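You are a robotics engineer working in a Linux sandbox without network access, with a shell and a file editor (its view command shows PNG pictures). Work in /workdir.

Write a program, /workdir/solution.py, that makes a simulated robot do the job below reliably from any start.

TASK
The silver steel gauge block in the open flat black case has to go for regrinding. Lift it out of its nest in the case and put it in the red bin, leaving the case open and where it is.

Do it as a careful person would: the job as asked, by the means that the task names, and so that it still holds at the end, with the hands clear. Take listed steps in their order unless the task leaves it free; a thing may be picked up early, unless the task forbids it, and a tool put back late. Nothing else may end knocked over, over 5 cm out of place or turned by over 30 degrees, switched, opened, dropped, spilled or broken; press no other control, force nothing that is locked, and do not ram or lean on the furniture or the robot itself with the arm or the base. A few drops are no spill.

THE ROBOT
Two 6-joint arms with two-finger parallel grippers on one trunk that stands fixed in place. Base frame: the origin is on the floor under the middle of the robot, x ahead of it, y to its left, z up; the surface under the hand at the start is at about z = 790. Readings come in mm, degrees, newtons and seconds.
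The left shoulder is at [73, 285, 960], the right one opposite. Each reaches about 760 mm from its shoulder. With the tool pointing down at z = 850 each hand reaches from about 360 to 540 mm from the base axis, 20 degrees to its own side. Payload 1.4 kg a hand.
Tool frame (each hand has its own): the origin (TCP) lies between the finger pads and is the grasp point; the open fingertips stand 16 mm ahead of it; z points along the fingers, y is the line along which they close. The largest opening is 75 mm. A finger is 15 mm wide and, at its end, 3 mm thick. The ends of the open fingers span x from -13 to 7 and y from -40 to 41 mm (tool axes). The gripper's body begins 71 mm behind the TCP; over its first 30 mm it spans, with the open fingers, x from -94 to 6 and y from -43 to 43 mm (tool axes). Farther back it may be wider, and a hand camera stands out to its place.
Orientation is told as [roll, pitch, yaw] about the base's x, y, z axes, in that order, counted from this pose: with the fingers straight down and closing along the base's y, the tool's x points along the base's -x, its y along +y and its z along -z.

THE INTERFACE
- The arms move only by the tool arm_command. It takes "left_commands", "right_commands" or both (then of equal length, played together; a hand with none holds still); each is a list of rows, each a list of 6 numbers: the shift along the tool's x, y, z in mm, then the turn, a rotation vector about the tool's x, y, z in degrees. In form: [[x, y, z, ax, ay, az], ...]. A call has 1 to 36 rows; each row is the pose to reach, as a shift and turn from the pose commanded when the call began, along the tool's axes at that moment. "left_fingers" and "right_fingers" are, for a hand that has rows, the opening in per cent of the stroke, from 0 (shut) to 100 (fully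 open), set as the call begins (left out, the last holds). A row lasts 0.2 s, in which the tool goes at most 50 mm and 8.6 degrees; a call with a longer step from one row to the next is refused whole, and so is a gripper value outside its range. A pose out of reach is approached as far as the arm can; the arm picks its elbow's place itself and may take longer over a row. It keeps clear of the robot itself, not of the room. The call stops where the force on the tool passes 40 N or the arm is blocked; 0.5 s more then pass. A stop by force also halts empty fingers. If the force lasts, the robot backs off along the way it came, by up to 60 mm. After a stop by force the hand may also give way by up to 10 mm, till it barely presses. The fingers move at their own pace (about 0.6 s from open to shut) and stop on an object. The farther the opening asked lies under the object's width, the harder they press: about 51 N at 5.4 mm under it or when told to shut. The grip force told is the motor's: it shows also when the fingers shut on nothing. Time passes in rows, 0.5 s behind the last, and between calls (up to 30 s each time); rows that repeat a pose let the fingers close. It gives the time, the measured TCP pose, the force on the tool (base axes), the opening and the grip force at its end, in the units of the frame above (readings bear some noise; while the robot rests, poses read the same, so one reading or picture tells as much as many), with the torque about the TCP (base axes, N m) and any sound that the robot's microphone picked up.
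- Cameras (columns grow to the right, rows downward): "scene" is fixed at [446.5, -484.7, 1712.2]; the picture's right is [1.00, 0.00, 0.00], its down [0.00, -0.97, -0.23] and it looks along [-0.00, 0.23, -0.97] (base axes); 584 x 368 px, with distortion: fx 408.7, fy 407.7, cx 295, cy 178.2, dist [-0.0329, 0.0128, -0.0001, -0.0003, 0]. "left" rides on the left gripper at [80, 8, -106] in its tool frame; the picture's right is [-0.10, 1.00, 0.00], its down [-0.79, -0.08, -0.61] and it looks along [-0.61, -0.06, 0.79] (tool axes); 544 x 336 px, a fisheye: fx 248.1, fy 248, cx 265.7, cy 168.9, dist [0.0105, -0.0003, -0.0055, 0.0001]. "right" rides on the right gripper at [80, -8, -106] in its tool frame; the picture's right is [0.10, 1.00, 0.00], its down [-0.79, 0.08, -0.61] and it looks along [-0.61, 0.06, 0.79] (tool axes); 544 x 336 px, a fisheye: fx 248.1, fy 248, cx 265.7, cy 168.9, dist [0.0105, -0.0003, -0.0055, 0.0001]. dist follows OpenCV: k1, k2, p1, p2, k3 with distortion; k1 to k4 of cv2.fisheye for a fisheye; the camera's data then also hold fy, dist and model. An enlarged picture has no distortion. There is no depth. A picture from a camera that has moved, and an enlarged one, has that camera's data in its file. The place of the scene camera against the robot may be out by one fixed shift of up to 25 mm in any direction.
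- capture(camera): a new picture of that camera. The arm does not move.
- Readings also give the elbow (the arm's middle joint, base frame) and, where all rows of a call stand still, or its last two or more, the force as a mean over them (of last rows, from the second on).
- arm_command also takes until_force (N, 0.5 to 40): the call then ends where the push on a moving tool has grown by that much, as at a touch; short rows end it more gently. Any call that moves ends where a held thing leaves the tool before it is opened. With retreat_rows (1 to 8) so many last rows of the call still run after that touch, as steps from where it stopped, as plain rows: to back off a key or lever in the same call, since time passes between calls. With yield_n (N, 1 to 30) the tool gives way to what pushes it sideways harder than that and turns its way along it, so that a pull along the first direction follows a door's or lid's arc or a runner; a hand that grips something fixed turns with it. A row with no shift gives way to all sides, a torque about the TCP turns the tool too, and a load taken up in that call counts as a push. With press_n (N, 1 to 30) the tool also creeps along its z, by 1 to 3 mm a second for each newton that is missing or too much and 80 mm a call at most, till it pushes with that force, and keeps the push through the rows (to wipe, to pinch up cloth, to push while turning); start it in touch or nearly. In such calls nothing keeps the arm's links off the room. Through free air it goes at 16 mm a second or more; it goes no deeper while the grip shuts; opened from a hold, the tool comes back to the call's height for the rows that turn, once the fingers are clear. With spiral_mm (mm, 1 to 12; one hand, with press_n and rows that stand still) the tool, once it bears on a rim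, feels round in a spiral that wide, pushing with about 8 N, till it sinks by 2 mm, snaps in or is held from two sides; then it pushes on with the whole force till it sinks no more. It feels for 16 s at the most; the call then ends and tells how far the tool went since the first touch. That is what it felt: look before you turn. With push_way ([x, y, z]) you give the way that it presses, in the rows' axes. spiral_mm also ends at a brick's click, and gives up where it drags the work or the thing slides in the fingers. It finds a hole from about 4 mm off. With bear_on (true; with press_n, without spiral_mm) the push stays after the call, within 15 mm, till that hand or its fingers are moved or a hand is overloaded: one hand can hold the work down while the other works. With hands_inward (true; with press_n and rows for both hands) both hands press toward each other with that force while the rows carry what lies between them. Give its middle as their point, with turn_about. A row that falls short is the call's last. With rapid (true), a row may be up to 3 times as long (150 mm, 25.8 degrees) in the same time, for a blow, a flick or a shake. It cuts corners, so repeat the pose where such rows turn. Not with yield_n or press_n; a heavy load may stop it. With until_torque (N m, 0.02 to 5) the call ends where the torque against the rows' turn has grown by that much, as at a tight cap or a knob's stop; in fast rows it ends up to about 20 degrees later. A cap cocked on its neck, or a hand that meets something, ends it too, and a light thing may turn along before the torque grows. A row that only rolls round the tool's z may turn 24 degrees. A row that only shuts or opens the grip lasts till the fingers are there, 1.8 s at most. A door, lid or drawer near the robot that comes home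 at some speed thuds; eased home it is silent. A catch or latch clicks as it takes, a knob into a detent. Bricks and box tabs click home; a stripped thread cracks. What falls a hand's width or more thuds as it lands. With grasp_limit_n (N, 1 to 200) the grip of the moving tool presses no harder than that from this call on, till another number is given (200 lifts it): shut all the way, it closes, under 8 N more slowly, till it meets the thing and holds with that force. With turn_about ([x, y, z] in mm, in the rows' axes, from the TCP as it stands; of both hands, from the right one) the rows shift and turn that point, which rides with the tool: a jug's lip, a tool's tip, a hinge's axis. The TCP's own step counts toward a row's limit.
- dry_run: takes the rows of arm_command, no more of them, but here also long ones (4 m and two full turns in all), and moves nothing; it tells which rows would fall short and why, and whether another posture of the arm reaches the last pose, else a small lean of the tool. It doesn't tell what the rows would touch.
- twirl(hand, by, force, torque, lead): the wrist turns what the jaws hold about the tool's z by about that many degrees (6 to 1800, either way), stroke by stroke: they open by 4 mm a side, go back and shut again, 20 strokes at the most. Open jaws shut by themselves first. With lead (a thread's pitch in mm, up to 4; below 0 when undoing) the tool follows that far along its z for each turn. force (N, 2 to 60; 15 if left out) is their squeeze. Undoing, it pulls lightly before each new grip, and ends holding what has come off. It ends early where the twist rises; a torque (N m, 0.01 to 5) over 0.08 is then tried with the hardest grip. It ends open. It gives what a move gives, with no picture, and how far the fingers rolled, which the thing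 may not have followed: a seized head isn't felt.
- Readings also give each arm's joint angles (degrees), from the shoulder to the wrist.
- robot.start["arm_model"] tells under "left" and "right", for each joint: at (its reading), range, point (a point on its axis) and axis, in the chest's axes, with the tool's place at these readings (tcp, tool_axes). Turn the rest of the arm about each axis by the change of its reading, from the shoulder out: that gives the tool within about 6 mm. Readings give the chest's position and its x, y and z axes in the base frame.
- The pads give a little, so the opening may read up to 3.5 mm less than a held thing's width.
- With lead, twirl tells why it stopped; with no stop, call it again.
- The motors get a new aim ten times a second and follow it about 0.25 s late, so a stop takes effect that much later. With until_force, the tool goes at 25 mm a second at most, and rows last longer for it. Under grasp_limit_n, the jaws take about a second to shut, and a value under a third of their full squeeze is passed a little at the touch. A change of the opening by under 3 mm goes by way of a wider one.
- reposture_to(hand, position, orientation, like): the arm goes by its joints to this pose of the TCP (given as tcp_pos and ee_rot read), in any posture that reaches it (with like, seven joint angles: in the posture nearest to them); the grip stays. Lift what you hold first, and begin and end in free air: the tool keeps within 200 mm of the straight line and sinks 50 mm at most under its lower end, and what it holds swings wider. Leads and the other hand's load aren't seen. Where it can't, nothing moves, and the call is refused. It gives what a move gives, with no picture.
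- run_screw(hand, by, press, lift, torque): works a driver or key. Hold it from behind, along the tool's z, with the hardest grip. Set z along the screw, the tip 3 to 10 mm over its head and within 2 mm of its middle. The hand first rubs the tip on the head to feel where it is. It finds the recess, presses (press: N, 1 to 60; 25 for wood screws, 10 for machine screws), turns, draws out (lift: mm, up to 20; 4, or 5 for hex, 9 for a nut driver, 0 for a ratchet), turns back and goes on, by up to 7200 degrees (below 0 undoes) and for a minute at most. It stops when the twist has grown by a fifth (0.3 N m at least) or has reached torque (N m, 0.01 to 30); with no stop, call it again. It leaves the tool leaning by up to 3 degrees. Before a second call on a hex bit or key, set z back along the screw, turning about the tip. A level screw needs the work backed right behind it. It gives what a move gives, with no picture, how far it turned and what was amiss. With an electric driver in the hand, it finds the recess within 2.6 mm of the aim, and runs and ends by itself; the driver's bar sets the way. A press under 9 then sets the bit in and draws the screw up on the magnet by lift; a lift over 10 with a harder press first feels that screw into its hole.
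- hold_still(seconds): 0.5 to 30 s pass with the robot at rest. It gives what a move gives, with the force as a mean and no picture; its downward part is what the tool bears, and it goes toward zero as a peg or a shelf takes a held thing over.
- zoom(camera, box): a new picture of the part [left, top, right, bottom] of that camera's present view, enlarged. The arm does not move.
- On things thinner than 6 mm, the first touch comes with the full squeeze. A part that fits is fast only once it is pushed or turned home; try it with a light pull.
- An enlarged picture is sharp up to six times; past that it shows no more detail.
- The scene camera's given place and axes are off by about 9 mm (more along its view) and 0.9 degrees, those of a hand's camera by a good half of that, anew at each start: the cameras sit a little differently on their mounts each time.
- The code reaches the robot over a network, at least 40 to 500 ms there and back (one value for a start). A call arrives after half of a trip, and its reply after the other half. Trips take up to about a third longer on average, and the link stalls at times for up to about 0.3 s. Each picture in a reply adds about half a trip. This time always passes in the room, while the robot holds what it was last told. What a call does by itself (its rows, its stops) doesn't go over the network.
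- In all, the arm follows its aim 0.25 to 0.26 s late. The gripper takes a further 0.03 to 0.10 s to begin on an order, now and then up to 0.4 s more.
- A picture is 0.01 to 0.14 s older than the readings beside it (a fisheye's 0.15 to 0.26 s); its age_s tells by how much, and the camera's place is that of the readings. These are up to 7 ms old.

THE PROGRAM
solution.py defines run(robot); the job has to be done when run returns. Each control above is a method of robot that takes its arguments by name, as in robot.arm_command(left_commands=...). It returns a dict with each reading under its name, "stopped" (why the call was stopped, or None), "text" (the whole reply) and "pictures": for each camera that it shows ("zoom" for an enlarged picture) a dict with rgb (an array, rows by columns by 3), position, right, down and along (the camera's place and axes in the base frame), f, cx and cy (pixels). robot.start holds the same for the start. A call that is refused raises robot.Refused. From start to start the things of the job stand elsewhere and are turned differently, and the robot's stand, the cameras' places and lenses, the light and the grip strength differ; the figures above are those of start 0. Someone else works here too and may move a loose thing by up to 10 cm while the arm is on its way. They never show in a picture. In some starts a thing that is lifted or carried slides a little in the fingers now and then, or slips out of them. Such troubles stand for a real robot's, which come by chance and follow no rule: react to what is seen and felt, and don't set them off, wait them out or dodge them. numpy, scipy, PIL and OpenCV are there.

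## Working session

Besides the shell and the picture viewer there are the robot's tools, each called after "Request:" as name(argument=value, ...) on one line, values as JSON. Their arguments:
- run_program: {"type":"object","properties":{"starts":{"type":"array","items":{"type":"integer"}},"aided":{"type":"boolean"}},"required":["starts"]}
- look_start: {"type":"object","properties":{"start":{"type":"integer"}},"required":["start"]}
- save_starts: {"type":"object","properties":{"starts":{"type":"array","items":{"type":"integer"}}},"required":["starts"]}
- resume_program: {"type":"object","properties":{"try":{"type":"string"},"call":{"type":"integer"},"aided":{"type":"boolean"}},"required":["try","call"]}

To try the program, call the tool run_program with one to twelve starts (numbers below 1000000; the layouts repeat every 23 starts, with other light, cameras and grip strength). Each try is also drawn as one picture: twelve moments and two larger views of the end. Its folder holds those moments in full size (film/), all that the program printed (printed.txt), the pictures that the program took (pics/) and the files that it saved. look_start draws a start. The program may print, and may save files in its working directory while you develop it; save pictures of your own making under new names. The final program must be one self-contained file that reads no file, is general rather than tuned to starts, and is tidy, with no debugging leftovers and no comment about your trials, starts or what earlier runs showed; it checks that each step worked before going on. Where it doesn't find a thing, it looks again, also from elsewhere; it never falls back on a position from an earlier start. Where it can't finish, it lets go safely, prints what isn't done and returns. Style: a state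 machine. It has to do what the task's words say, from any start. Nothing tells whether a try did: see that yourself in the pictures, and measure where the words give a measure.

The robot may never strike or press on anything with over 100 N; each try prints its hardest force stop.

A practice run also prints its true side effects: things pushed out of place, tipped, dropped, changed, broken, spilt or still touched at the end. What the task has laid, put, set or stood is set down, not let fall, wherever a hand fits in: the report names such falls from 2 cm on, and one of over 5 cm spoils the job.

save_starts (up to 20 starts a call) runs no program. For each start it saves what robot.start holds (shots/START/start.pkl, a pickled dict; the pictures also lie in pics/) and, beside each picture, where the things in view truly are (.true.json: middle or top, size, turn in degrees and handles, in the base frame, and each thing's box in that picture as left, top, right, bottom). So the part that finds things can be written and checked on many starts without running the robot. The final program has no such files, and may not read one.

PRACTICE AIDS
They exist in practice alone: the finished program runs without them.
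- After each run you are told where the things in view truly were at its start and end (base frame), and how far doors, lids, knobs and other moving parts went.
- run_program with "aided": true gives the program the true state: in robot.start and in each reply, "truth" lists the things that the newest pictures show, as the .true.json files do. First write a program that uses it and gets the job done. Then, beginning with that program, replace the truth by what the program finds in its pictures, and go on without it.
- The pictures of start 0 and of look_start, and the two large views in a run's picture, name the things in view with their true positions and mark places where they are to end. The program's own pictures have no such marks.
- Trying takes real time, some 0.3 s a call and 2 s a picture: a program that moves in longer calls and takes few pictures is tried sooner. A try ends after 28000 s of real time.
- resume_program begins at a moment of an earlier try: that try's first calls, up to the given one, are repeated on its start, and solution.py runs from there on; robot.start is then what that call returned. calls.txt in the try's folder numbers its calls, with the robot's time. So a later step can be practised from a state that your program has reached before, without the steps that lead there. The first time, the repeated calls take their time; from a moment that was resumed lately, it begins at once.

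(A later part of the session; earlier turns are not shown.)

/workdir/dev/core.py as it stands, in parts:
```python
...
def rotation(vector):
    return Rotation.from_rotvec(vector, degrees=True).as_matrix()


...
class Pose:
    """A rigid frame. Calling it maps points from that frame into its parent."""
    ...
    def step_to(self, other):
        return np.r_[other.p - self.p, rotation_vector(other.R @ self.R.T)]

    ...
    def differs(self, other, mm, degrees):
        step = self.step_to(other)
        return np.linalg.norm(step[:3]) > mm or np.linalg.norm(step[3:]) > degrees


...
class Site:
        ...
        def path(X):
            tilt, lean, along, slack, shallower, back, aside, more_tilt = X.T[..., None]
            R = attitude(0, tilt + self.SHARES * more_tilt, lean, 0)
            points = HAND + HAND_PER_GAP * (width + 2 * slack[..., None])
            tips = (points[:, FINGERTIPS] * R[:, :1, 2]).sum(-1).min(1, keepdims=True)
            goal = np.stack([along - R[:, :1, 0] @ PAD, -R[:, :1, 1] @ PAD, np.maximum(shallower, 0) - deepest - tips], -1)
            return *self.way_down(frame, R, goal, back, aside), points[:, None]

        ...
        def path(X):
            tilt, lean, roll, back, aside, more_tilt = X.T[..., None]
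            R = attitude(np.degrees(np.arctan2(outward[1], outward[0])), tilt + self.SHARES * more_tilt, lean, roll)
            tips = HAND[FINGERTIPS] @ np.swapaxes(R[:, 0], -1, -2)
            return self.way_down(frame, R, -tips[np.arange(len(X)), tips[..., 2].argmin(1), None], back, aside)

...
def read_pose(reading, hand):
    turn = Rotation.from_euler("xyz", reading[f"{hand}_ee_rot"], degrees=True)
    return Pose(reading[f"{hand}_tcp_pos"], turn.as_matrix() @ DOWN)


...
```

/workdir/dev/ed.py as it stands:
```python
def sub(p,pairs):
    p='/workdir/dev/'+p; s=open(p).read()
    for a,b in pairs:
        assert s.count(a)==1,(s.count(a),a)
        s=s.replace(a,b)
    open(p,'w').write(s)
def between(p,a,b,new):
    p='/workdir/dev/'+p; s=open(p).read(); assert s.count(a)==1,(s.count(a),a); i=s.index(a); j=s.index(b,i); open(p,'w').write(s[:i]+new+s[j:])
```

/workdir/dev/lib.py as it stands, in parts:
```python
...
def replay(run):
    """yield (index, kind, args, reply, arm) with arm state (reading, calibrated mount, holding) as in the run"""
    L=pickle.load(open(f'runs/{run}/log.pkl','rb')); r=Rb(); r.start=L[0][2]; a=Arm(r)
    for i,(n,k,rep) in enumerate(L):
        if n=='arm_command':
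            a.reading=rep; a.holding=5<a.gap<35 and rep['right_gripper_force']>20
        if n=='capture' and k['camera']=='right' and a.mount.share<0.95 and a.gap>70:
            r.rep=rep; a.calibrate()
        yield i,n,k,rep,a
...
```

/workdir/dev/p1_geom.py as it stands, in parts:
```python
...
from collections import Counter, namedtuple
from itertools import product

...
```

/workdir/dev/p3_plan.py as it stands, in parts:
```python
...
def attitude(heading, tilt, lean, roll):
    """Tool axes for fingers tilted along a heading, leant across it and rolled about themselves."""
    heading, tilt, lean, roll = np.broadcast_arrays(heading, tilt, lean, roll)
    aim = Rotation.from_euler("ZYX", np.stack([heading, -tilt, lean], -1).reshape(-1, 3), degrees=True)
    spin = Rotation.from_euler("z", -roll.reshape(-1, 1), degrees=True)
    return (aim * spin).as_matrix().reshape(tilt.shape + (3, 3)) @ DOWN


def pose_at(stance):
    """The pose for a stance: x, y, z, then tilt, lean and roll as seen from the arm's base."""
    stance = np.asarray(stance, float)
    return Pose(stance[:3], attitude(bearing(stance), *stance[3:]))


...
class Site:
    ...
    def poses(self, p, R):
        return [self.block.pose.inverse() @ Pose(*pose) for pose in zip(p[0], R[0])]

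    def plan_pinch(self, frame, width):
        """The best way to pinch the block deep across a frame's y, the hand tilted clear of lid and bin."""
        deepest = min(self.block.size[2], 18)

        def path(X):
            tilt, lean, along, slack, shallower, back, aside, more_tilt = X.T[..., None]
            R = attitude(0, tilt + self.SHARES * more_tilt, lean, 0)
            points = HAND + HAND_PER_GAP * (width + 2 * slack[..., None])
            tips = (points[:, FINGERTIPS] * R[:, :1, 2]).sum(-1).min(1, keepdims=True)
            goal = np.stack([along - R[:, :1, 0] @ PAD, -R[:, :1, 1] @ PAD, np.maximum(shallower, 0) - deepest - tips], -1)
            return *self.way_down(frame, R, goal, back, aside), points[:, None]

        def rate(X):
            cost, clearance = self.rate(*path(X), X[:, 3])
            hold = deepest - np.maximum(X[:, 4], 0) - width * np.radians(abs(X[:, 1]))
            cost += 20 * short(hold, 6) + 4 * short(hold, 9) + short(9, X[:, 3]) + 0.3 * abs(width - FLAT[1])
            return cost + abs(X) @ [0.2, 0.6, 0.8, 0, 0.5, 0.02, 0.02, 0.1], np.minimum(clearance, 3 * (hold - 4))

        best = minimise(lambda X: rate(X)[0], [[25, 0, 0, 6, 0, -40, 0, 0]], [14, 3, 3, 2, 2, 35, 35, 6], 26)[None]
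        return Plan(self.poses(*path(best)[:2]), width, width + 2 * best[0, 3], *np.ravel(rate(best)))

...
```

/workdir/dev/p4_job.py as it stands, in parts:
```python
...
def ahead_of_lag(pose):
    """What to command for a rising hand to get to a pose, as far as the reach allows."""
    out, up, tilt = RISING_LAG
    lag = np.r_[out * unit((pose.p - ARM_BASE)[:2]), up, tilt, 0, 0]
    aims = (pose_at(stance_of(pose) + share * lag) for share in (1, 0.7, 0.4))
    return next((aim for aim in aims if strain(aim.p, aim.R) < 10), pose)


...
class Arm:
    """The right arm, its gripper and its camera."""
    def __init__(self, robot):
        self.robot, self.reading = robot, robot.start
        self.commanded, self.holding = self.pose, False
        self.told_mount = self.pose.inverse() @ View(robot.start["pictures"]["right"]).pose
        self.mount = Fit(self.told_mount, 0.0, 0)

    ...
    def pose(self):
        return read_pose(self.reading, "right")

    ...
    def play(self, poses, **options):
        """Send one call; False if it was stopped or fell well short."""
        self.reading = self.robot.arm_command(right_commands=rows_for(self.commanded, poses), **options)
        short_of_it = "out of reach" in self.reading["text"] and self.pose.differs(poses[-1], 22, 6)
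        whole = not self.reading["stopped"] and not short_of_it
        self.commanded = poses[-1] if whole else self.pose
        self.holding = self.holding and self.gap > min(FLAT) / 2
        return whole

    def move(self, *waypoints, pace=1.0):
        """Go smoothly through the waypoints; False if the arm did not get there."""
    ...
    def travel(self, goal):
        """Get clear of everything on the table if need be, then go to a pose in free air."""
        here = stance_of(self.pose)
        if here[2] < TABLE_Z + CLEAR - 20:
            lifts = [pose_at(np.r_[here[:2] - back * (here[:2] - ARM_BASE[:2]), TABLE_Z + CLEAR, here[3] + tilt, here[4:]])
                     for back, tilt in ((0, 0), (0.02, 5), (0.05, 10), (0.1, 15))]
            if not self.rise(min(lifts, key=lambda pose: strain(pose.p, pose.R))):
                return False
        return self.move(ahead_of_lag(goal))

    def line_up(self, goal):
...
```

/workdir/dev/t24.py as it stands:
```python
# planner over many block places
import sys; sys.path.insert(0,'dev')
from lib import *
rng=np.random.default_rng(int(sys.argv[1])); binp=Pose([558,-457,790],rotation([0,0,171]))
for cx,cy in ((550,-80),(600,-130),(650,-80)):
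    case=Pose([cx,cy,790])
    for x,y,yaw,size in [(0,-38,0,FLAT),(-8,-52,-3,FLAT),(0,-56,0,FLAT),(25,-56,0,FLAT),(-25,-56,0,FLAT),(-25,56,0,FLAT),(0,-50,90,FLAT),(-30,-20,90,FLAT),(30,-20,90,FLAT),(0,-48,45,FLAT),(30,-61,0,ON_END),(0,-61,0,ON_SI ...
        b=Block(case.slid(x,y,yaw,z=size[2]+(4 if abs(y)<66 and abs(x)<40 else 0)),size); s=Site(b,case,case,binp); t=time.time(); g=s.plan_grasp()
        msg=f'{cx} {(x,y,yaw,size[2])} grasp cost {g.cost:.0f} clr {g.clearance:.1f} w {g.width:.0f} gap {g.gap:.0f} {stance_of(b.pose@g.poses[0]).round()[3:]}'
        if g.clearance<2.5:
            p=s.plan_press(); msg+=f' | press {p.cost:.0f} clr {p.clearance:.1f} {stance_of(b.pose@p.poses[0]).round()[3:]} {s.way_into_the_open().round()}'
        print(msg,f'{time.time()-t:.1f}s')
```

View /tmp/a.png

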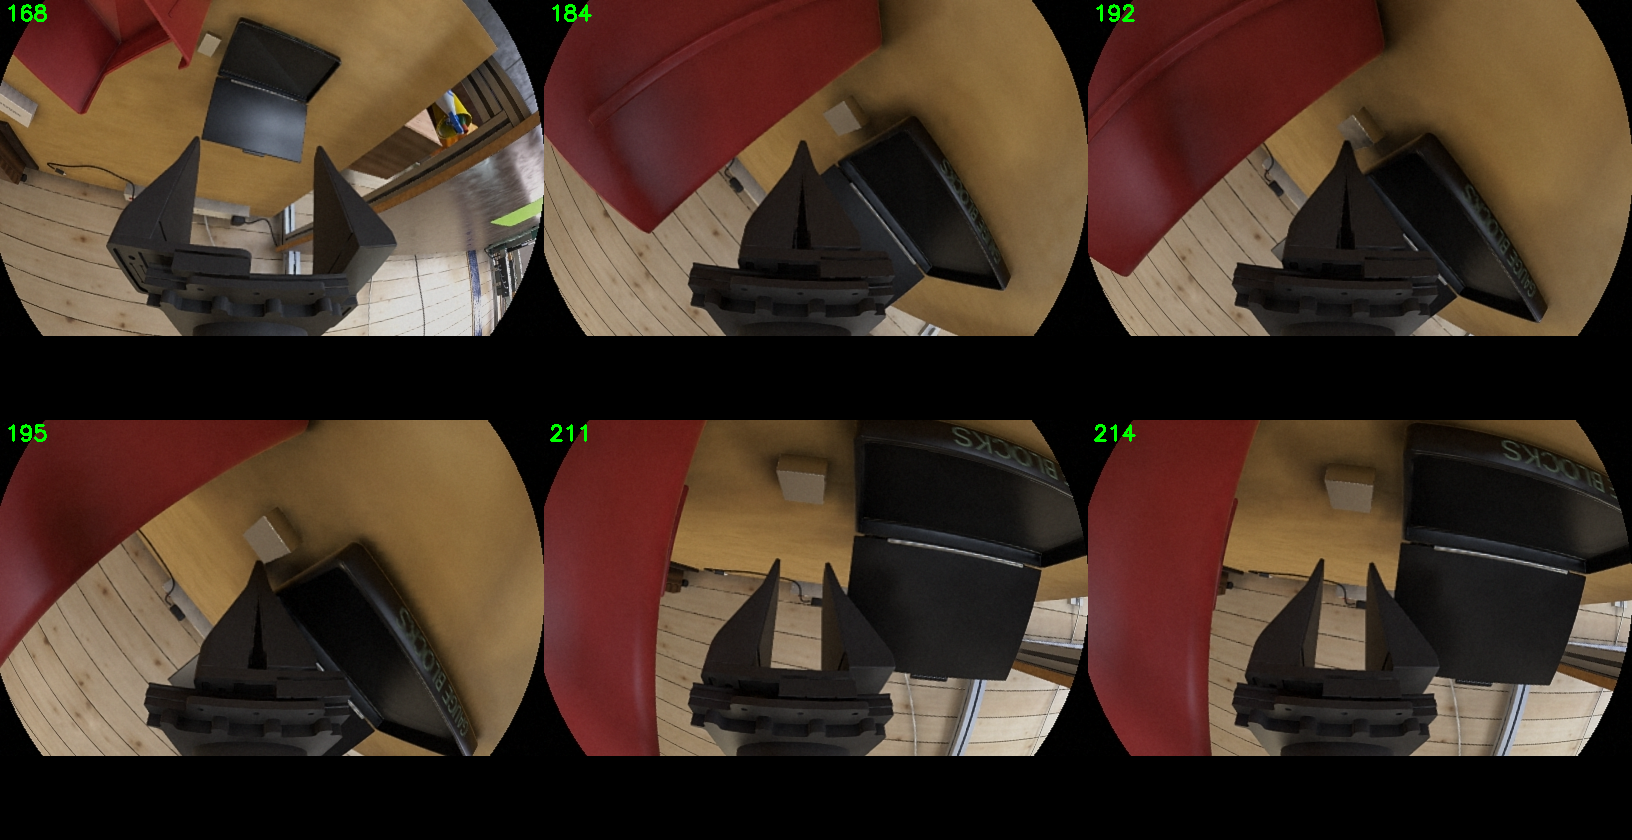

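```bash
cd /workdir; cat > dev/t30.py <<'E'
# the program's record of the commanded pose against the readings
import sys; sys.path.insert(0,'dev')
from lib import *
L=pickle.load(open(f'runs/{sys.argv[1]}/log.pkl','rb')); c=read_pose(L[0][2],'right')
for i,(n,k,r) in enumerate(L):
    if n!='arm_command' or 'right_commands' not in k: continue
    row=np.array(k['right_commands'][-1]); c=c@Pose(row[:3],rotation(row[3:])); p=read_pose(r,'right')
    d=p.step_to(c)
    if int(sys.argv[2])<=i<=int(sys.argv[3]): print(i,len(k['right_commands']),r['time'],p.p.round(),'lead',d.round(1),'F',r['right_force'],(r['stopped'] or '')[:60],'REACH' if 'reach' in r['text'] else '')
    if r['stopped'] or ('out of reach' in r['text'] and p.differs(c,22,6)): c=p
E
python3 dev/t30.py 027_start76 80 180; python3 - <<'E'
import pickle
L=pickle.load(open('/workdir/runs/027_start76/log.pkl','rb')); print(L[110][2]['text'])
E
```

```text
80 4 115.5 [ 530. -218.  995.] lead [-7.3 -0.6 -5.  -0.6  2.5  0.3] F [-7.9, -2.1, -4.2]  
81 6 117.4 [ 539. -223.  978.] lead [ 0.6 -0.2  4.4  0.4 -0.7  0.3] F [9.7, 2.5, 3.7]  
84 5 119.9 [ 540. -223.  924.] lead [-0.  -0.6 -0.1  0.  -0.1  0. ] F [2.4, 1.6, 1.5]  
88 4 122.7 [ 544. -222.  886.] lead [ 1.1 -0.5 -5.1 -0.2  0.3  0.1] F [-6.5, -0.6, -0.8]  
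92 4 125.5 [ 555. -220.  844.] lead [-2.8  0.5 -8.  -0.5  0.7  0. ] F [1.1, 0.8, 2.3]  
95 2 127.5 [ 553. -218.  842.] lead [-2.6  1.8 -6.2 -0.5  0.5  0. ] F [0.2, -0.2, 1.6]  
96 2 128.6 [ 552. -217.  841.] lead [-2.1  1.3 -5.8 -0.4  0.4 -0.1] F [2.8, -0.8, 1.1]  
99 6 131.4 [ 551. -217.  814.] lead [-3.1  0.3 -8.6 -0.7  0.8  0. ] F [0.4, -1.0, 2.2]  
100 3 132.7 [ 550. -217.  812.] lead [-3.4 -0.8 -9.5 -0.5  1.1  0.1] F [-5.2, -1.7, 3.7]  
101 3 134.0 [ 550. -217.  813.] lead [-0.3  0.5 -0.9 -0.   0.1  0.1] F [-2.8, -0.6, -0.3]  
103 4 136.4 [ 550. -217.  813.] lead [-0.5  0.6 -1.  -0.   0.1  0.1] F [0.7, 0.7, 0.6]  
104 5 138.2 [ 550. -218.  838.] lead [ 4.7  1.3 12.2  0.5 -1.3  0.2] F [-0.2, 0.5, -2.4]  
105 5 139.9 [ 620. -200.  864.] lead [ -3.5   1.9 -11.4  -0.2   1.7  -0. ] F [-12.8, -3.0, -0.9]  
106 2 141.0 [ 620. -199.  864.] lead [ -5.4   4.8 -11.6  -0.2   2.    0.1] F [-12.9, -3.1, -1.9]  
107 2 142.1 [ 608. -195.  846.] lead [ 5.4  4.4  6.7  0.4 -1.6 -0.1] F [-5.4, -0.9, -1.3]  
108 2 143.3 [ 613. -196.  854.] lead [ 2.6  1.3 -1.5  0.2 -0.2  0. ] F [-17.4, -2.9, -2.8]  
109 2 144.4 [ 611. -197.  849.] lead [ 5.1  0.7  3.8  0.3 -1.   0.1] F [-20.6, -4.5, -3.3]  
110 2 145.5 [ 601. -199.  828.] lead [15.4  1.6 25.   0.9 -4.4  0.1] F [12.0, 1.8, -1.2] stopped in row 2 (right hand): the force on the tool passed  
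111 4 147.0 [ 617. -197.  838.] lead [ -4.6  -1.7 -12.2  -0.2   1.6   0.1] F [6.6, 2.3, 0.3]  
112 3 148.4 [ 619. -196.  843.] lead [-2.5 -1.1 -5.  -0.2  1.  -0. ] F [0.9, 0.0, -0.3]  
113 4 149.9 [ 620. -196.  843.] lead [-3.  -0.7 -5.3 -0.2  1.1 -0. ] F [7.5, 2.1, -1.2]  
114 8 152.3 [ 600. -201.  994.] lead [ -1.9   0.2 -14.4  -0.2   1.9   0.2] F [7.5, 1.6, 3.8]  
115 20 157.0 [ 236. -446. 1023.] lead [-1.4  2.   2.1 -0.3  2.2 -0.2] F [1.3, -0.8, 0.3]  
116 4 159.0 [ 236. -446. 1023.] lead [-1.3  1.9  2.1 -0.3  2.2 -0.2] F [2.1, -1.6, 1.6]  
119 18 164.9 [ 559. -210. 1005.] lead [  0.    1.2 -15.   -0.7   2.6   0.2] F [-9.3, -1.4, -4.9]  
123 4 179.3 [ 559. -209. 1008.] lead [ -0.4   0.7 -17.4  -0.7   2.8   0.1] F [-5.3, -1.4, -2.4]  
124 14 182.8 [ 605. -210. 1002.] lead [ 0.8 -1.1 -8.5 -0.   1.4 -0.4] F [6.6, 0.8, 2.6]  
127 5 185.4 [ 609. -217.  954.] lead [  0.1  -1.1 -19.3  -0.5   2.5  -0.1] F [-7.8, -0.5, -3.4]  
131 4 188.0 [ 620. -218.  914.] lead [ -2.5  -1.1 -23.4  -0.3   2.9  -0.1] F [-2.1, 0.5, 1.6]  
135 4 190.8 [ 629. -217.  867.] lead [ -3.3  -1.2 -20.1  -0.4   2.4  -0.1] F [-1.8, 1.1, 0.9]  
138 2 192.7 [ 618. -225.  850.] lead [-0.6 -1.4 -2.6 -0.2  0.5  0.2] F [6.9, 0.3, -0.9]  
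139 2 193.9 [ 624. -223.  859.] lead [ -2.1   0.5 -11.4  -0.3   1.7   0.1] F [-3.1, -0.3, 0.1]  
140 2 195.0 [ 624. -224.  859.] lead [ -3.8   0.  -11.5  -0.3   1.7   0.2] F [1.0, -0.5, -0.3]  
141 2 196.2 [ 624. -225.  859.] lead [ -4.9  -0.3 -11.7  -0.3   1.7   0.2] F [-0.5, 0.6, -1.0]  
142 2 197.3 [ 623. -225.  858.] lead [ -4.9  -0.5 -10.5  -0.2   1.5   0.2] F [5.2, 0.5, 0.2]  
143 7 199.4 [ 625. -219.  828.] lead [ -6.4   0.8 -20.3  -0.6   2.5  -0.1] F [-6.9, -1.3, 0.8]  
144 4 201.0 [ 627. -217.  825.] lead [ -9.8   0.1 -27.3  -0.7   3.3  -0.2] F [-6.9, -1.4, 1.6]  
146 8 203.7 [ 627. -229.  825.] lead [-18.3 -11.9 -28.2  -2.4   4.8  -0.4] F [7.0, 1.5, 2.4]  
147 5 205.4 [ 623. -243.  825.] lead [-19.  -11.3 -28.4  -2.2   4.8  -0.4] F [6.8, 1.5, 1.7]  
149 11 208.7 [ 586. -245.  998.] lead [-0.6  0.6 -6.7 -0.4  1.3  0.1] F [6.7, 0.5, 1.6]  
150 14 212.2 [ 554. -250. 1007.] lead [  1.4   1.9 -17.   -0.9   2.8   0.3] F [-7.0, -1.5, -3.2]  
154 4 218.7 [ 554. -249. 1005.] lead [  1.4   1.5 -15.   -0.8   2.6   0.2] F [2.8, 0.1, 1.4]  
155 8 221.0 [ 624. -229.  993.] lead [-1.2  1.8 -8.3 -0.2  1.  -0.4] F [7.6, 1.0, 1.8]  
157 5 223.1 [ 622. -229.  948.] lead [ -1.8   0.3 -21.8  -0.7   2.9  -0.1] F [-4.9, -1.4, -0.3]  
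160 4 225.2 [ 628. -228.  907.] lead [ -5.2  -1.  -24.8  -0.7   2.9  -0.1] F [-1.3, 0.4, 2.4]  
163 4 227.4 [ 634. -228.  865.] lead [ -8.   -1.4 -26.3  -0.6   3.   -0. ] F [-0.1, -1.0, 2.6]  
166 2 229.4 [ 634. -230.  864.] lead [ -7.9  -3.1 -25.1  -0.6   3.    0. ] F [-0.5, 0.8, 1.6]  
167 2 230.6 [ 634. -232.  864.] lead [ -8.   -3.3 -24.9  -0.6   3.    0. ] F [-0.3, 1.1, 1.8]  
170 2 232.6 [ 633. -234.  862.] lead [ -7.2  -2.6 -22.9  -0.5   2.8   0.1] F [0.4, 0.0, 0.9]  
173 8 235.7 [ 616. -234.  820.] lead [-11.3  -1.6 -25.9  -0.2   3.3  -0.1] F [-0.3, 0.5, 1.8]  
174 3 237.0 [ 616. -233.  820.] lead [-15.4  -1.1 -28.8  -0.1   4.1  -0.3] F [2.5, 0.3, 3.7]  
175 4 238.6 [ 620. -233.  826.] lead [-3.1 -0.2 -6.2 -0.2  1.1  0.1] F [5.7, 0.9, -1.5]  
176 9 241.1 [ 607. -235.  990.] lead [-0.3  0.6 -3.7 -0.3  1.2 -0.1] F [0.3, 0.6, -2.6]  
177 8 243.5 [ 555. -244. 1002.] lead [  1.5   0.4 -12.1  -0.2   2.4   0.3] F [-8.8, -0.7, -4.3]  
time: 145.5
left_tcp_pos: [312.3, 356.1, 956.0]
left_ee_rot: [0.4, 0.8, -0.1]
left_force: [0.9, 0.0, 0.1]
left_ft_torque: [-0.01, 0.0, 0.04]
left_finger_gap: 74.9
left_gripper_force: 0.1
left_joint angles: [-10.4, 7.3, 0.0, 102.4, 71.0, 90.5, -10.5]
left_elbow: [113.0, 310.0, 1221.9]
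right_tcp_pos: [601.2, -199.4, 827.7]
right_ee_rot: [0.1, -17.6, 21.4]
right_force: [12.0, 1.8, -1.2]
right_ft_torque: [-0.01, 0.06, 0.01]
right_finger_gap: 18.7
right_gripper_force: 52.2
right_joint angles: [10.3, 70.7, 0.0, 27.9, 64.2, 86.6, -10.6]
right_elbow: [325.1, -252.1, 1046.9]
right joints allow a turn about the tool's z of: [130.0, -110.0]
chest position: [0.1, -0.0, 959.9]
chest axes: [[1.0, 0.0, 0.0], [0.0, 1.0, 0.0], [0.0, 0.0, 1.0]]
stops so far: 1, the hardest at 40 N
stopped in row 2 (right hand): the force on the tool passed its limit at 40 N (the readings are from after the stop); the commanded pose is now the measured one
```

```bash
cd /workdir; cat > dev/t31.py <<'E'
# lead (commanded - read) after sinking moves in free air, with the stops in between
import sys; sys.path.insert(0,'dev')
from lib import *
for run in sys.argv[1:]:
    L=pickle.load(open(f'runs/{run}/log.pkl','rb')); c=read_pose(L[0][2],'right'); out=[]; cur=[]; last=c
    for i,(n,k,r) in enumerate(L):
        if n!='arm_command' or 'right_commands' not in k: continue
        row=np.array(k['right_commands'][-1]); c=c@Pose(row[:3],rotation(row[3:])); p=read_pose(r,'right'); d=p.step_to(c)
        ev='S' if r['stopped'] and 'left the tool' in r['stopped'] else 'F' if r['stopped'] else 'R' if 'out of reach' in r['text'] else ''
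        if ev:
            reset=bool(r['stopped']) or p.differs(c,22,6)
            out.append(f"{np.median(cur,0).round() if cur else ''} {ev}{'!' if reset else ''}{i}"); cur=[]
            if reset: c=p
        elif p.p[2]<last.p[2]-25 and 835<p.p[2]<950: cur.append(d[:3])
        last=p
    if out: print(run,' '.join(out),np.median(cur,0).round() if cur else '')
E
python3 dev/t31.py $(ls runs | grep -E "^02[3-7]")
```

```text
023_start52 [ 0. -2. -7.] S!70 [ 1.  0. -4.]
023_start56 [-0. -1. -7.] S!63 [-0.  0. -5.]
024_start103 [ 0. -1. -7.] S!53 [ 0. -0. -5.] S!82 [ 1. -1. -4.]
024_start105 [-1. -2.  0.] S!33 [-1. -1. -8.]
026_start68 [-1. -0. -6.] S!53 [-1. -0. -8.] S!85  R107 [-2. -2. -5.]
026_start69 [-0. -0. -8.] S!64 [ 1. -0. -1.]
026_start70 [ 0. -1. -8.] S!142 [ 1. -1. -5.]
026_start73 [-2. -2. -7.] S!61 [ 0. -2. -9.] S!90 [ 1.  0. -2.] S!191 [0. 0. 0.]
027_start66 [-1. -0. -6.] S!37 [-1. -1. -9.] S!68 [-1. -1. -5.] S!103 [-0. -1. -6.] S!146 [-0.  0. -5.] S!176 [ 1.  1. -6.]
027_start68 [-1.  1. -5.] S!45 [ 1. -1.  1.] S!179 [ 0. -1.  3.]
027_start71 [ 1. -2. -5.] R!123  R!124  R!125 [-2. -2. -8.]
027_start76 [-1. -0. -7.] F!110 [ -5.  -1. -24.]
027_start78 [ 0. -1. -6.] S!123 [ 0. -1. -5.]
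027_start79 [-0. -0. -8.] S!79 [ 1. -0. -0.] S!162 
```

```bash
cd /workdir
cat dev/p1_geom.py dev/p2_vision.py dev/p3_plan.py dev/p4_job.py > solution.py; cat >> solution.py <<'E'

def run(robot):
    np.set_printoptions(suppress=True,legacy='1.25')
    a=Arm(robot)
    def leads(tag):
        out=[]
        for z in (1000,930,880):
            a.move(pose_at([500,-220,z,25,0,0])); out.append(a.pose.step_to(a.commanded)[:3].round(1))
        a.move(pose_at([500,-220,1000,25,0,0])); out.append(a.pose.step_to(a.commanded)[:3].round(1))
        print(tag,out)
    leads('before')
    print(robot.dry_run(right_commands=[[0,0,0,0,0,0],[0,0,400,0,0,0]])['text'])
    r=robot.arm_command(right_commands=[[10,0,0,0,0,0],[20,0,0,0,0,0]])
    a.reading=r
    leads('offset')
    p=a.pose; t=a.reading['time']
    r=robot.reposture_to(hand='right',position=a.reading['right_tcp_pos'],orientation=a.reading['right_ee_rot'],like=a.reading['right_joint angles'])
    print(r['text'],a.reading['right_joint angles'],t)
    a.reading=r; a.commanded=p; print(p.step_to(a.pose).round(1))
    leads('resynced')
E
```

```text
(no output)
```

Request:
run_program(starts=[76], aided=true)

```text
start 76: the program ran to its end; ended at 25 s after 15 calls; force stops 0; side effects: none; picture: runs/028_start76/film.png
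truly, at the start (base frame, mm): gauge block middle [600.0, -168.0, 798.0], turned -90.0 degrees; rework bin top [511.0, -457.0, 794.0], turned -22.0 degrees; rework bin middle [511.0, -457.0, 852.0], turned -22.0 degrees
truly, at the end (base frame, mm): gauge block middle [600.0, -168.0, 798.0], turned -90.0 degrees; gauge case lid middle [662.0, -130.0, 846.0], turned to 110.0 degrees (shut 0.0, open 110.0); gauge case middle [600.0, -130.0, 796.0], turned -90.0 degrees; rework bin middle [511.0, -457.0, 852.0], turned -22.0 degrees; bit case middle [697.0, -129.0, 813.0], turned -86.0 degrees; fuse pack middle [737.0, -122.0, 799.0], turned -88.0 degrees
truly, parts that move: gauge case lid turns from 0 (shut) to 110 (open) degrees: 110 at the start, 110 to 110 on the way, 110 at the end
before [array([ 2.5,  3.1, -2. ]), array([-1.4,  1.2, -4.7]), array([-1.2,  0.8, -6.6]), array([0.7, 1.2, 3.4])]
right hand would fall short: row 2 (row 2: the arm is stretched; short by 46.0 mm and 0.0 degrees; no clear posture reaches the last pose from here; it does with the tool turned by [5.0, -30.0, 0.0] degrees about the base axes)
offset [array([18.1,  3.9, 12.4]), array([16.6,  4.1,  4.1]), array([16.3,  3.8,  3. ]), array([17.4,  4. , 13.4])]
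time: 18.0
left_tcp_pos: [312.3, 356.1, 956.1]
left_ee_rot: [0.4, 0.8, -0.1]
left_force: [0.1, 0.0, -0.4]
left_ft_torque: [0.01, 0.01, -0.01]
left_finger_gap: 74.9
left_gripper_force: 0.1
left_joint angles: [-10.4, 7.3, 0.0, 102.4, 71.0, 90.5, -10.5]
left_elbow: [113.0, 310.0, 1221.9]
right_tcp_pos: [482.7, -224.3, 986.4]
right_ee_rot: [0.1, -24.5, 10.3]
right_force: [-0.3, 0.0, 0.5]
right_ft_torque: [-0.01, 0.02, 0.05]
right_finger_gap: 74.9
right_gripper_force: 0.1
right_joint angles: [10.1, 21.9, 0.0, 77.7, 56.0, 89.8, -0.2]
right_elbow: [177.1, -279.0, 1204.9]
chest position: [0.1, -0.0, 959.9]
chest axes: [[1.0, 0.0, 0.0], [0.0, 1.0, 0.0], [0.0, 0.0, 1.0]] [10.1, 21.9, 0.0, 77.6, 56.0, 89.8, -0.2] 17.1
[ 0.1 -0.3 -0.2  0.   0.   0. ]
resynced [array([ 1.1,  1.4, -1.5]), array([-1.3,  1.2, -4.2]), array([-1.4,  0.3, -7.5]), array([1.8, 0.7, 1.9])]
```

```bash
cd /workdir/dev; python3 - <<'E'
from ed import *
sub('p4_job.py',[('''        self.commanded, self.holding = self.pose, False
''','''        self.commanded, self.holding = self.pose, False
        self.adrift = False                        # whether a stop has left the robot's own aim unknown
'''),('''        short_of_it = "out of reach" in self.reading["text"] and self.pose.differs(poses[-1], 22, 6)
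        whole = not self.reading["stopped"] and not short_of_it
        self.commanded = poses[-1] if whole else self.pose
''','''        stopped, out_of_reach = bool(self.reading["stopped"]), "out of reach" in self.reading["text"]
        whole = not stopped and not (out_of_reach and self.pose.differs(poses[-1], 22, 6))
        self.commanded = poses[-1] if whole else self.pose
        self.adrift = self.adrift or stopped or out_of_reach
'''),('''        return self.move(ahead_of_lag(goal))
''','''        arrived = self.move(ahead_of_lag(goal))
        if arrived and self.adrift:
            self.anchor()
        return arrived

    def anchor(self):
        """Make the robot's aim known again, by an absolute move to where the hand is."""
        here, reading = self.pose, self.reading
        with suppress(self.robot.Refused):
            self.reading = self.robot.reposture_to(hand="right", position=reading["right_tcp_pos"],
                                                   orientation=reading["right_ee_rot"],
                                                   like=reading["right_joint angles"])
            self.commanded, self.adrift = here, bool(self.reading["stopped"])
''')])
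sub('p1_geom.py',[('from itertools import product','from contextlib import suppress\nfrom itertools import product')])
sub('p3_plan.py',[('''        deepest = min(self.block.size[2], 18)
''','''        deepest, length = min(self.block.size[2], 18), sum(self.block.size[:2]) - width
'''),('''            R = attitude(0, tilt + self.SHARES * more_tilt, lean, 0)
            points''','''            R, along = attitude(0, tilt + self.SHARES * more_tilt, lean, 0), np.clip(along, -length / 4, length / 4)
            points''')])
E
sed -i "s/if n=='arm_command':/if n in('arm_command','reposture_to'):/" lib.py
./build.sh log dev/inject.py; cd ..; python3 dev/t24.py 0 | cut -c1-150 | head -48
```

```text
1548 solution.py
550 (0, -38, 0, 9.0) grasp cost 11 clr 6.6 w 20 gap 33 [ 30. -11.  18.] 2.0s
550 (-8, -52, -3, 9.0) grasp cost 15 clr 6.2 w 30 gap 42 [ 10.  23. -66.] 2.2s
550 (0, -56, 0, 9.0) grasp cost 25 clr 6.9 w 30 gap 44 [ 13.  34. -68.] 2.1s
550 (25, -56, 0, 9.0) grasp cost 58 clr -1.3 w 20 gap 17 [ 37. -11.  14.] | press 18 clr 9.0 [ 14.  -0. -87.] [-8. 25.  0.] 8.0s
550 (-25, -56, 0, 9.0) grasp cost 44 clr -1.1 w 30 gap 28 [  0.   0. 109.] | press 7 clr 9.0 [  4.   0. -82.] [ 8. 25.  0.] 7.6s
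550 (-25, 56, 0, 9.0) grasp cost 47 clr -1.3 w 20 gap 17 [ 22. -13.  28.] | press 11 clr 9.0 [  9.  -3. 108.] [  8. -25.   0.] 5.9s
550 (0, -50, 90, 9.0) grasp cost 13 clr 8.7 w 20 gap 37 [ 13.  32. -68.] 2.1s
550 (-30, -20, 90, 9.0) grasp cost 12 clr 8.9 w 30 gap 48 [17. -7. 22.] 1.6s
550 (30, -20, 90, 9.0) grasp cost 28 clr 8.1 w 30 gap 48 [ 35. -13.  17.] 2.2s
550 (0, -48, 45, 9.0) grasp cost 23 clr 2.4 w 20 gap 25 [ 38.  16. -20.] | press 8 clr 9.0 [ 7. -0. 98.] [-8. 25.  0.] 6.9s
550 (30, -61, 0, 30.0) grasp cost 24 clr 9.0 w 9 gap 27 [31. -9. 15.] 2.1s
550 (0, -61, 0, 20.0) grasp cost 24 clr 3.3 w 30 gap 37 [ 10.  15. -70.] 1.6s
550 (0, -81, 0, 9.0) grasp cost 14 clr 9.0 w 30 gap 48 [  3.  10. 105.] 1.6s
550 (-60, 0, 0, 9.0) grasp cost 7 clr 9.0 w 20 gap 38 [13. -6. 27.] 1.4s
550 (-56, 0, 90, 9.0) grasp cost 14 clr 9.0 w 30 gap 48 [ 32. -16.  23.] 1.5s
550 (0, -120, 45, 9.0) grasp cost 5 clr 9.0 w 20 gap 38 [ 19.  12. -32.] 1.9s
600 (0, -38, 0, 9.0) grasp cost 12 clr 6.6 w 20 gap 33 [31. -7. 12.] 2.9s
600 (-8, -52, -3, 9.0) grasp cost 33 clr 0.5 w 20 gap 21 [27. -7. 14.] | press 9 clr 9.0 [29. -0.  1.] [-8. 25.  0.] 12.4s
600 (0, -56, 0, 9.0) grasp cost 47 clr -1.3 w 20 gap 17 [32. -6. 10.] | press 10 clr 9.0 [30. -0.  9.] [-8. 25.  0.] 12.5s
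600 (25, -56, 0, 9.0) grasp cost 58 clr -1.3 w 20 gap 17 [37. -7.  9.] | press 20 clr 9.0 [ 22.  -0. -82.] [-8. 25.  0.] 6.2s
600 (-25, -56, 0, 9.0) grasp cost 46 clr -1.3 w 20 gap 17 [20. -4. 12.] | press 7 clr 9.0 [21. -0.  1.] [ 8. 25.  0.] 7.6s
600 (-25, 56, 0, 9.0) grasp cost 48 clr -1.3 w 20 gap 17 [ 27. -12.  21.] | press 11 clr 8.9 [30. -2.  3.] [  8. -25.   0.] 7.2s
600 (0, -50, 90, 9.0) grasp cost 33 clr 6.2 w 20 gap 38 [ 14.  20. -73.] 2.2s
600 (-30, -20, 90, 9.0) grasp cost 13 clr 8.8 w 30 gap 48 [21. -6. 15.] 2.1s
600 (30, -20, 90, 9.0) grasp cost 28 clr 8.1 w 30 gap 47 [36. -9. 12.] 2.1s
600 (0, -48, 45, 9.0) grasp cost 23 clr 2.4 w 20 gap 25 [ 36.  20. -26.] | press 10 clr 9.0 [32.  0. -1.] [-8. 25.  0.] 6.0s
600 (30, -61, 0, 30.0) grasp cost 24 clr 9.0 w 9 gap 27 [32. -6.  9.] 2.2s
600 (0, -61, 0, 20.0) grasp cost 27 clr 5.0 w 9 gap 27 [ 30. -14.  10.] 2.2s
600 (0, -81, 0, 9.0) grasp cost 51 clr 4.4 w 30 gap 48 [ 8.  4. 99.] 2.3s
600 (-60, 0, 0, 9.0) grasp cost 8 clr 9.0 w 20 gap 38 [24. -8. 18.] 2.4s
600 (-56, 0, 90, 9.0) grasp cost 14 clr 9.0 w 30 gap 48 [ 34. -11.  16.] 2.2s
600 (0, -120, 45, 9.0) grasp cost 11 clr 9.0 w 30 gap 48 [ 22. -25.  46.] 1.5s
650 (0, -38, 0, 9.0) grasp cost 14 clr 6.6 w 20 gap 33 [ 40. -11.  13.] 2.2s
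650 (-8, -52, -3, 9.0) grasp cost 43 clr -0.1 w 20 gap 20 [ 37. -12.  15.] | press 12 clr 9.0 [37.  0. -0.] [-8. 25.  0.] 13.5s
650 (0, -56, 0, 9.0) grasp cost 50 clr -1.3 w 20 gap 17 [ 39. -10.  12.] | press 13 clr 9.0 [39. -0.  1.] [-8. 25.  0.] 13.0s
650 (25, -56, 0, 9.0) grasp cost 60 clr -1.3 w 20 gap 17 [ 43. -10.  11.] | press 23 clr 9.0 [46.  0.  1.] [-8. 25.  0.] 8.8s
650 (-25, -56, 0, 9.0) grasp cost 49 clr -1.3 w 20 gap 17 [33. -9. 14.] | press 11 clr 9.0 [34. -0.  1.] [ 8. 25.  0.] 8.7s
650 (-25, 56, 0, 9.0) grasp cost 54 clr -1.3 w 20 gap 17 [ 41. -18.  19.] | press 14 clr 9.0 [43.  0. -1.] [  8. -25.   0.] 6.3s
650 (0, -50, 90, 9.0) grasp cost 49 clr -0.8 w 30 gap 28 [ 39. -10.  13.] | press 13 clr 9.0 [39. -0.  0.] [-8. 25.  0.] 12.9s
650 (-30, -20, 90, 9.0) grasp cost 17 clr 7.9 w 30 gap 47 [ 35. -12.  16.] 2.4s
650 (30, -20, 90, 9.0) grasp cost 35 clr 8.1 w 30 gap 47 [ 45. -13.  13.] 2.4s
650 (0, -48, 45, 9.0) grasp cost 25 clr 2.5 w 20 gap 25 [ 40.  20. -22.] 1.4s
650 (30, -61, 0, 30.0) grasp cost 26 clr 9.0 w 9 gap 27 [ 45. -10.  10.] 2.3s
650 (0, -61, 0, 20.0) grasp cost 30 clr 2.5 w 9 gap 26 [ 39. -10.  12.] 2.3s
650 (0, -81, 0, 9.0) grasp cost 54 clr -1.9 w 20 gap 16 [37. -8. 11.] | press 12 clr 9.0 [37.  0. -1.] [ -8. -25.   0.] 13.5s
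650 (-60, 0, 0, 9.0) grasp cost 9 clr 9.0 w 20 gap 38 [ 34. -13.  19.] 2.2s
650 (-56, 0, 90, 9.0) grasp cost 15 clr 9.0 w 30 gap 48 [ 34. -13.  19.] 2.3s
650 (0, -120, 45, 9.0) grasp cost 18 clr 9.0 w 20 gap 38 [ 35.  22. -29.] 1.5s
```

Request:
run_program(starts=[76,80,81,82,83,84,85,86], aided=true)

```text
start 76: the program ran to its end; ended at 323 s after 234 calls; force stops 2, the hardest at 40 N; side effects: none; picture: runs/029_start76/film.png
truly, at the start (base frame, mm): gauge block middle [600.0, -168.0, 798.0], turned -90.0 degrees; rework bin top [511.0, -457.0, 794.0], turned -22.0 degrees; rework bin middle [511.0, -457.0, 852.0], turned -22.0 degrees
truly, at the end (base frame, mm): gauge block middle [504.0, -487.0, 804.0], turned -125.0 degrees; rework bin top [512.0, -458.0, 794.0], turned -21.0 degrees; rework bin middle [512.0, -458.0, 852.0], turned -21.0 degrees; gauge case middle [599.0, -131.0, 796.0], turned -90.0 degrees; gauge case lid middle [660.0, -131.0, 846.0], turned to 110.0 degrees (shut 0.0, open 110.0)
truly, parts that move: gauge case lid turns from 0 (shut) to 110 (open) degrees: 110 at the start, 108.6 to 110 on the way, 110 at the end; bit case lid turns from 0 (shut) to 110 (open) degrees: -0 at the start, -0 to -0 on the way, -0 at the end
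clear_left_arm survey calibrate view_bin view_case view_block plan approach view_block plan approach grip lift verify view_block plan approach grip lift verify view_block plan approach grip lift verify view_block plan approach grip view_block plan approach grip lift enter_bin set_down check_case rest report
inject lift 6
the block has slipped out of the fingers
inject carry 0.15
the block has slipped out of the fingers
inject lean (0, -74)
the block has slipped out of the fingers
done: the gauge block lies in the red bin, and the case is open in its place

start 80: the program ran to its end; ended at 319 s after 339 calls; force stops 0; side effects: black case piece3 was dropped, not set down; gauge block was let fall 14 cm into its place; picture: runs/029_start80/film.png
truly, at the start (base frame, mm): gauge block middle [600.0, -118.0, 798.0], turned -90.0 degrees; rework bin top [507.0, -313.0, 794.0], turned 132.0 degrees; rework bin middle [507.0, -313.0, 852.0], turned 132.0 degrees; gauge case middle [600.0, -80.0, 796.0], turned -90.0 degrees; gauge case lid middle [662.0, -80.0, 846.0], turned to 110.0 degrees (shut 0.0, open 110.0)
truly, at the end (base frame, mm): 
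truly, parts that move: gauge case lid turns from 0 (shut) to 110 (open) degrees: 110 at the start, 110 to 110 on the way, 110 at the end; bit case lid turns from 0 (shut) to 110 (open) degrees: -0 at the start, -0 to -0 on the way, -0 at the end
clear_left_arm survey calibrate view_bin view_case view_block plan approach grip lift verify view_block view_block view_block view_block view_block search view_block view_block view_block view_block view_block view_block view_block view_block plan approach drag view_block view_block view_block search view_block view_block view_block view_block view_block view_block view_block view_block view_block view_block view_block search view_block view_block view_block view_block view_block view_block view_block view_block view_block view_block view_block search view_block put_back rest report
inject carry 0.22
the block has slipped out of the fingers
not done: no progress at the step 'view_block'

start 81: the program ran to its end; ended at 437 s after 336 calls; force stops 0; side effects: gauge block was let fall 5 cm into its place; picture: runs/029_start81/film.png
truly, at the start (base frame, mm): gauge block middle [550.0, -118.0, 798.0], turned -90.0 degrees; rework bin top [567.0, -323.0, 794.0], turned 136.0 degrees; rework bin middle [567.0, -323.0, 852.0], turned 136.0 degrees; gauge case middle [550.0, -80.0, 796.0], turned -90.0 degrees; gauge case lid middle [612.0, -80.0, 846.0], turned to 110.0 degrees (shut 0.0, open 110.0); bit case middle [647.0, -79.0, 813.0], turned -86.0 degrees; bit case lid middle [651.0, -79.0, 805.0], turned to -0.0 degrees (shut 0.0, open 110.0)
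truly, at the end (base frame, mm): gauge block middle [561.0, 41.0, 794.0], turned -168.0 degrees; rework bin top [567.0, -323.0, 794.0], turned 136.0 degrees; rework bin middle [567.0, -323.0, 852.0], turned 136.0 degrees; gauge case middle [554.0, -80.0, 796.0], turned -91.0 degrees; gauge case lid middle [615.0, -81.0, 846.0], turned to 110.0 degrees (shut 0.0, open 110.0)
truly, parts that move: gauge case lid turns from 0 (shut) to 110 (open) degrees: 110 at the start, 110 to 110 on the way, 110 at the end; bit case lid turns from 0 (shut) to 110 (open) degrees: -0 at the start, -0 to -0 on the way, -0 at the end
clear_left_arm survey calibrate view_bin survey view_bin view_case view_block plan approach view_block plan approach grip lift verify view_block plan approach view_block plan approach grip lift verify view_block view_block plan approach grip lift verify view_block plan approach grip view_block plan approach view_block plan approach view_block view_block plan approach drag view_block plan approach view_block plan approach view_block plan approach view_block plan approach view_block plan approach view_block put_back rest report
inject lift 7
the block has slipped out of the fingers
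inject lift 7
the block has slipped out of the fingers
inject lean (-10, 62)
the block has slipped out of the fingers
not done: no progress at the step 'plan'

start 82: the program ran to its end; ended at 219 s after 161 calls; force stops 0; side effects: none; picture: runs/029_start82/film.png
truly, at the start (base frame, mm): gauge block middle [550.0, -118.0, 798.0], turned -90.0 degrees; rework bin top [462.0, -440.0, 794.0], turned 133.0 degrees; rework bin middle [462.0, -440.0, 852.0], turned 133.0 degrees; gauge case middle [550.0, -80.0, 796.0], turned -90.0 degrees; gauge case lid middle [612.0, -80.0, 846.0], turned to 110.0 degrees (shut 0.0, open 110.0); bit case middle [647.0, -79.0, 813.0], turned -86.0 degrees
truly, at the end (base frame, mm): gauge block middle [449.0, -459.0, 798.0], turned -47.0 degrees; rework bin top [462.0, -440.0, 794.0], turned 133.0 degrees; rework bin middle [462.0, -440.0, 852.0], turned 133.0 degrees; gauge case middle [551.0, -80.0, 796.0], turned -90.0 degrees; gauge case lid middle [613.0, -80.0, 846.0], turned to 110.0 degrees (shut 0.0, open 110.0)
truly, parts that move: gauge case lid turns from 0 (shut) to 110 (open) degrees: 110 at the start, 110 to 110 on the way, 110 at the end; bit case lid turns from 0 (shut) to 110 (open) degrees: -0 at the start, -0 to -0 on the way, -0 at the end
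clear_left_arm survey calibrate view_bin view_case view_block plan approach grip lift verify view_block plan approach grip lift verify view_block plan approach grip lift verify view_block plan approach grip lift enter_bin set_down check_case rest report
inject lean (28, 0)
the block has slipped out of the fingers
inject lift 7
the block has slipped out of the fingers
inject lift 5
the block has slipped out of the fingers
done: the gauge block lies in the red bin, and the case is open in its place

start 83: the program ran to its end; ended at 316 s after 267 calls; force stops 0; side effects: none; picture: runs/029_start83/film.png
truly, at the start (base frame, mm): gauge block middle [550.0, -168.0, 798.0], turned -90.0 degrees; rework bin top [509.0, -370.0, 794.0], turned 10.0 degrees; rework bin middle [509.0, -370.0, 852.0], turned 10.0 degrees; gauge case middle [550.0, -130.0, 796.0], turned -90.0 degrees; gauge case lid middle [612.0, -130.0, 846.0], turned to 110.0 degrees (shut 0.0, open 110.0); bit case middle [647.0, -129.0, 813.0], turned -86.0 degrees
truly, at the end (base frame, mm): gauge block middle [525.0, -422.0, 798.0], turned 9.0 degrees; rework bin top [509.0, -370.0, 794.0], turned 10.0 degrees; rework bin middle [509.0, -370.0, 852.0], turned 10.0 degrees; gauge case middle [552.0, -129.0, 796.0], turned -90.0 degrees; gauge case lid middle [613.0, -129.0, 846.0], turned to 110.0 degrees (shut 0.0, open 110.0); bit case middle [647.0, -129.0, 813.0], turned -86.0 degrees
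truly, parts that move: gauge case lid turns from 0 (shut) to 110 (open) degrees: 110 at the start, 109.9 to 110 on the way, 110 at the end; bit case lid turns from 0 (shut) to 110 (open) degrees: -0 at the start, -0 to -0 on the way, -0 at the end
clear_left_arm survey calibrate view_bin view_case view_block plan approach grip lift verify view_block plan approach grip lift verify view_block plan approach grip lift verify view_block plan approach grip lift verify view_block view_block view_block view_block view_block search view_block view_block view_block view_block view_block view_block view_block plan approach grip lift enter_bin set_down check_case rest report
inject lift 7
the block has slipped out of the fingers
inject lift 6
the block has slipped out of the fingers
inject lean (0, -61)
the block has slipped out of the fingers
the block has slipped out of the fingers
done: the gauge block lies in the red bin, and the case is open in its place

start 84: the program ran to its end; ended at 234 s after 157 calls; force stops 0; side effects: none; picture: runs/029_start84/film.png
truly, at the start (base frame, mm): gauge block middle [600.0, -118.0, 798.0], turned -90.0 degrees; rework bin top [544.0, -383.0, 794.0], turned -153.0 degrees; rework bin middle [544.0, -383.0, 852.0], turned -153.0 degrees
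truly, at the end (base frame, mm): gauge block middle [534.0, -352.0, 798.0], turned -157.0 degrees; rework bin top [544.0, -383.0, 794.0], turned -153.0 degrees; rework bin middle [544.0, -383.0, 852.0], turned -153.0 degrees
truly, parts that move: gauge case lid turns from 0 (shut) to 110 (open) degrees: 110 at the start, 109.8 to 110 on the way, 109.8 at the end; bit case lid turns from 0 (shut) to 110 (open) degrees: -0 at the start, -0 to -0 on the way, -0 at the end
clear_left_arm survey calibrate view_bin view_case view_block plan approach grip lift verify view_block plan approach grip lift verify view_block plan approach grip lift verify view_block plan approach grip lift enter_bin set_down check_case rest report
inject lift 7
the block has slipped out of the fingers
inject lift 7
the block has slipped out of the fingers
inject lift 6
the block has slipped out of the fingers
done: the gauge block lies in the red bin, and the case is open in its place

start 85: the program ran to its end; ended at 248 s after 184 calls; force stops 0; side effects: none; picture: runs/029_start85/film.png
truly, at the start (base frame, mm): gauge block middle [600.0, -168.0, 798.0], turned -90.0 degrees; rework bin top [511.0, -361.0, 794.0], turned -104.0 degrees; rework bin middle [511.0, -361.0, 852.0], turned -104.0 degrees; gauge case middle [600.0, -130.0, 796.0], turned -90.0 degrees; gauge case lid middle [662.0, -130.0, 846.0], turned to 110.0 degrees (shut 0.0, open 110.0); bit case middle [697.0, -129.0, 813.0], turned -86.0 degrees; bit case lid middle [701.0, -129.0, 805.0], turned to -0.0 degrees (shut 0.0, open 110.0)
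truly, at the end (base frame, mm): gauge block middle [503.0, -359.0, 798.0], turned -104.0 degrees; rework bin top [511.0, -361.0, 794.0], turned -104.0 degrees; rework bin middle [511.0, -361.0, 852.0], turned -104.0 degrees; gauge case middle [605.0, -130.0, 796.0], turned -90.0 degrees; gauge case lid middle [667.0, -130.0, 846.0], turned to 110.0 degrees (shut 0.0, open 110.0)
truly, parts that move: gauge case lid turns from 0 (shut) to 110 (open) degrees: 110 at the start, 110 to 110 on the way, 110 at the end; bit case lid turns from 0 (shut) to 110 (open) degrees: -0 at the start, -0 to -0 on the way, -0 at the end
clear_left_arm survey calibrate view_bin view_case view_block plan approach view_block plan approach grip lift verify view_block plan approach grip lift verify view_block plan approach grip lift verify view_block plan approach grip lift enter_bin set_down check_case rest report
inject lean (-50, 0)
the block has slipped out of the fingers
inject lift 7
the block has slipped out of the fingers
inject carry 0.09
the block has slipped out of the fingers
done: the gauge block lies in the red bin, and the case is open in its place

start 86: the program ran to its end; ended at 192 s after 162 calls; force stops 0; side effects: none; picture: runs/029_start86/film.png
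truly, at the start (base frame, mm): gauge block middle [550.0, -118.0, 798.0], turned -90.0 degrees; rework bin top [485.0, -335.0, 794.0], turned 67.0 degrees; rework bin middle [485.0, -335.0, 852.0], turned 67.0 degrees; gauge case middle [550.0, -80.0, 796.0], turned -90.0 degrees; gauge case lid middle [612.0, -80.0, 846.0], turned to 110.0 degrees (shut 0.0, open 110.0); bit case middle [647.0, -79.0, 813.0], turned -86.0 degrees; bit case lid middle [651.0, -79.0, 805.0], turned to -0.0 degrees (shut 0.0, open 110.0)
truly, at the end (base frame, mm): gauge block middle [536.0, -357.0, 798.0], turned -111.0 degrees; rework bin top [485.0, -335.0, 794.0], turned 67.0 degrees; rework bin middle [485.0, -335.0, 852.0], turned 67.0 degrees; gauge case middle [551.0, -78.0, 796.0], turned -91.0 degrees; gauge case lid middle [612.0, -78.0, 846.0], turned to 109.9 degrees (shut 0.0, open 110.0)
truly, parts that move: gauge case lid turns from 0 (shut) to 110 (open) degrees: 110 at the start, 109.9 to 110 on the way, 109.9 at the end; bit case lid turns from 0 (shut) to 110 (open) degrees: -0 at the start, -0 to -0 on the way, -0 at the end
clear_left_arm survey calibrate view_bin view_case view_block plan approach grip lift verify view_block plan approach grip lift verify view_block plan approach grip lift verify view_block plan approach grip lift enter_bin set_down check_case rest report
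inject lift 7
the block has slipped out of the fingers
inject lean (28, 0)
the block has slipped out of the fingers
inject lift 5
the block has slipped out of the fingers
done: the gauge block lies in the red bin, and the case is open in its place
```

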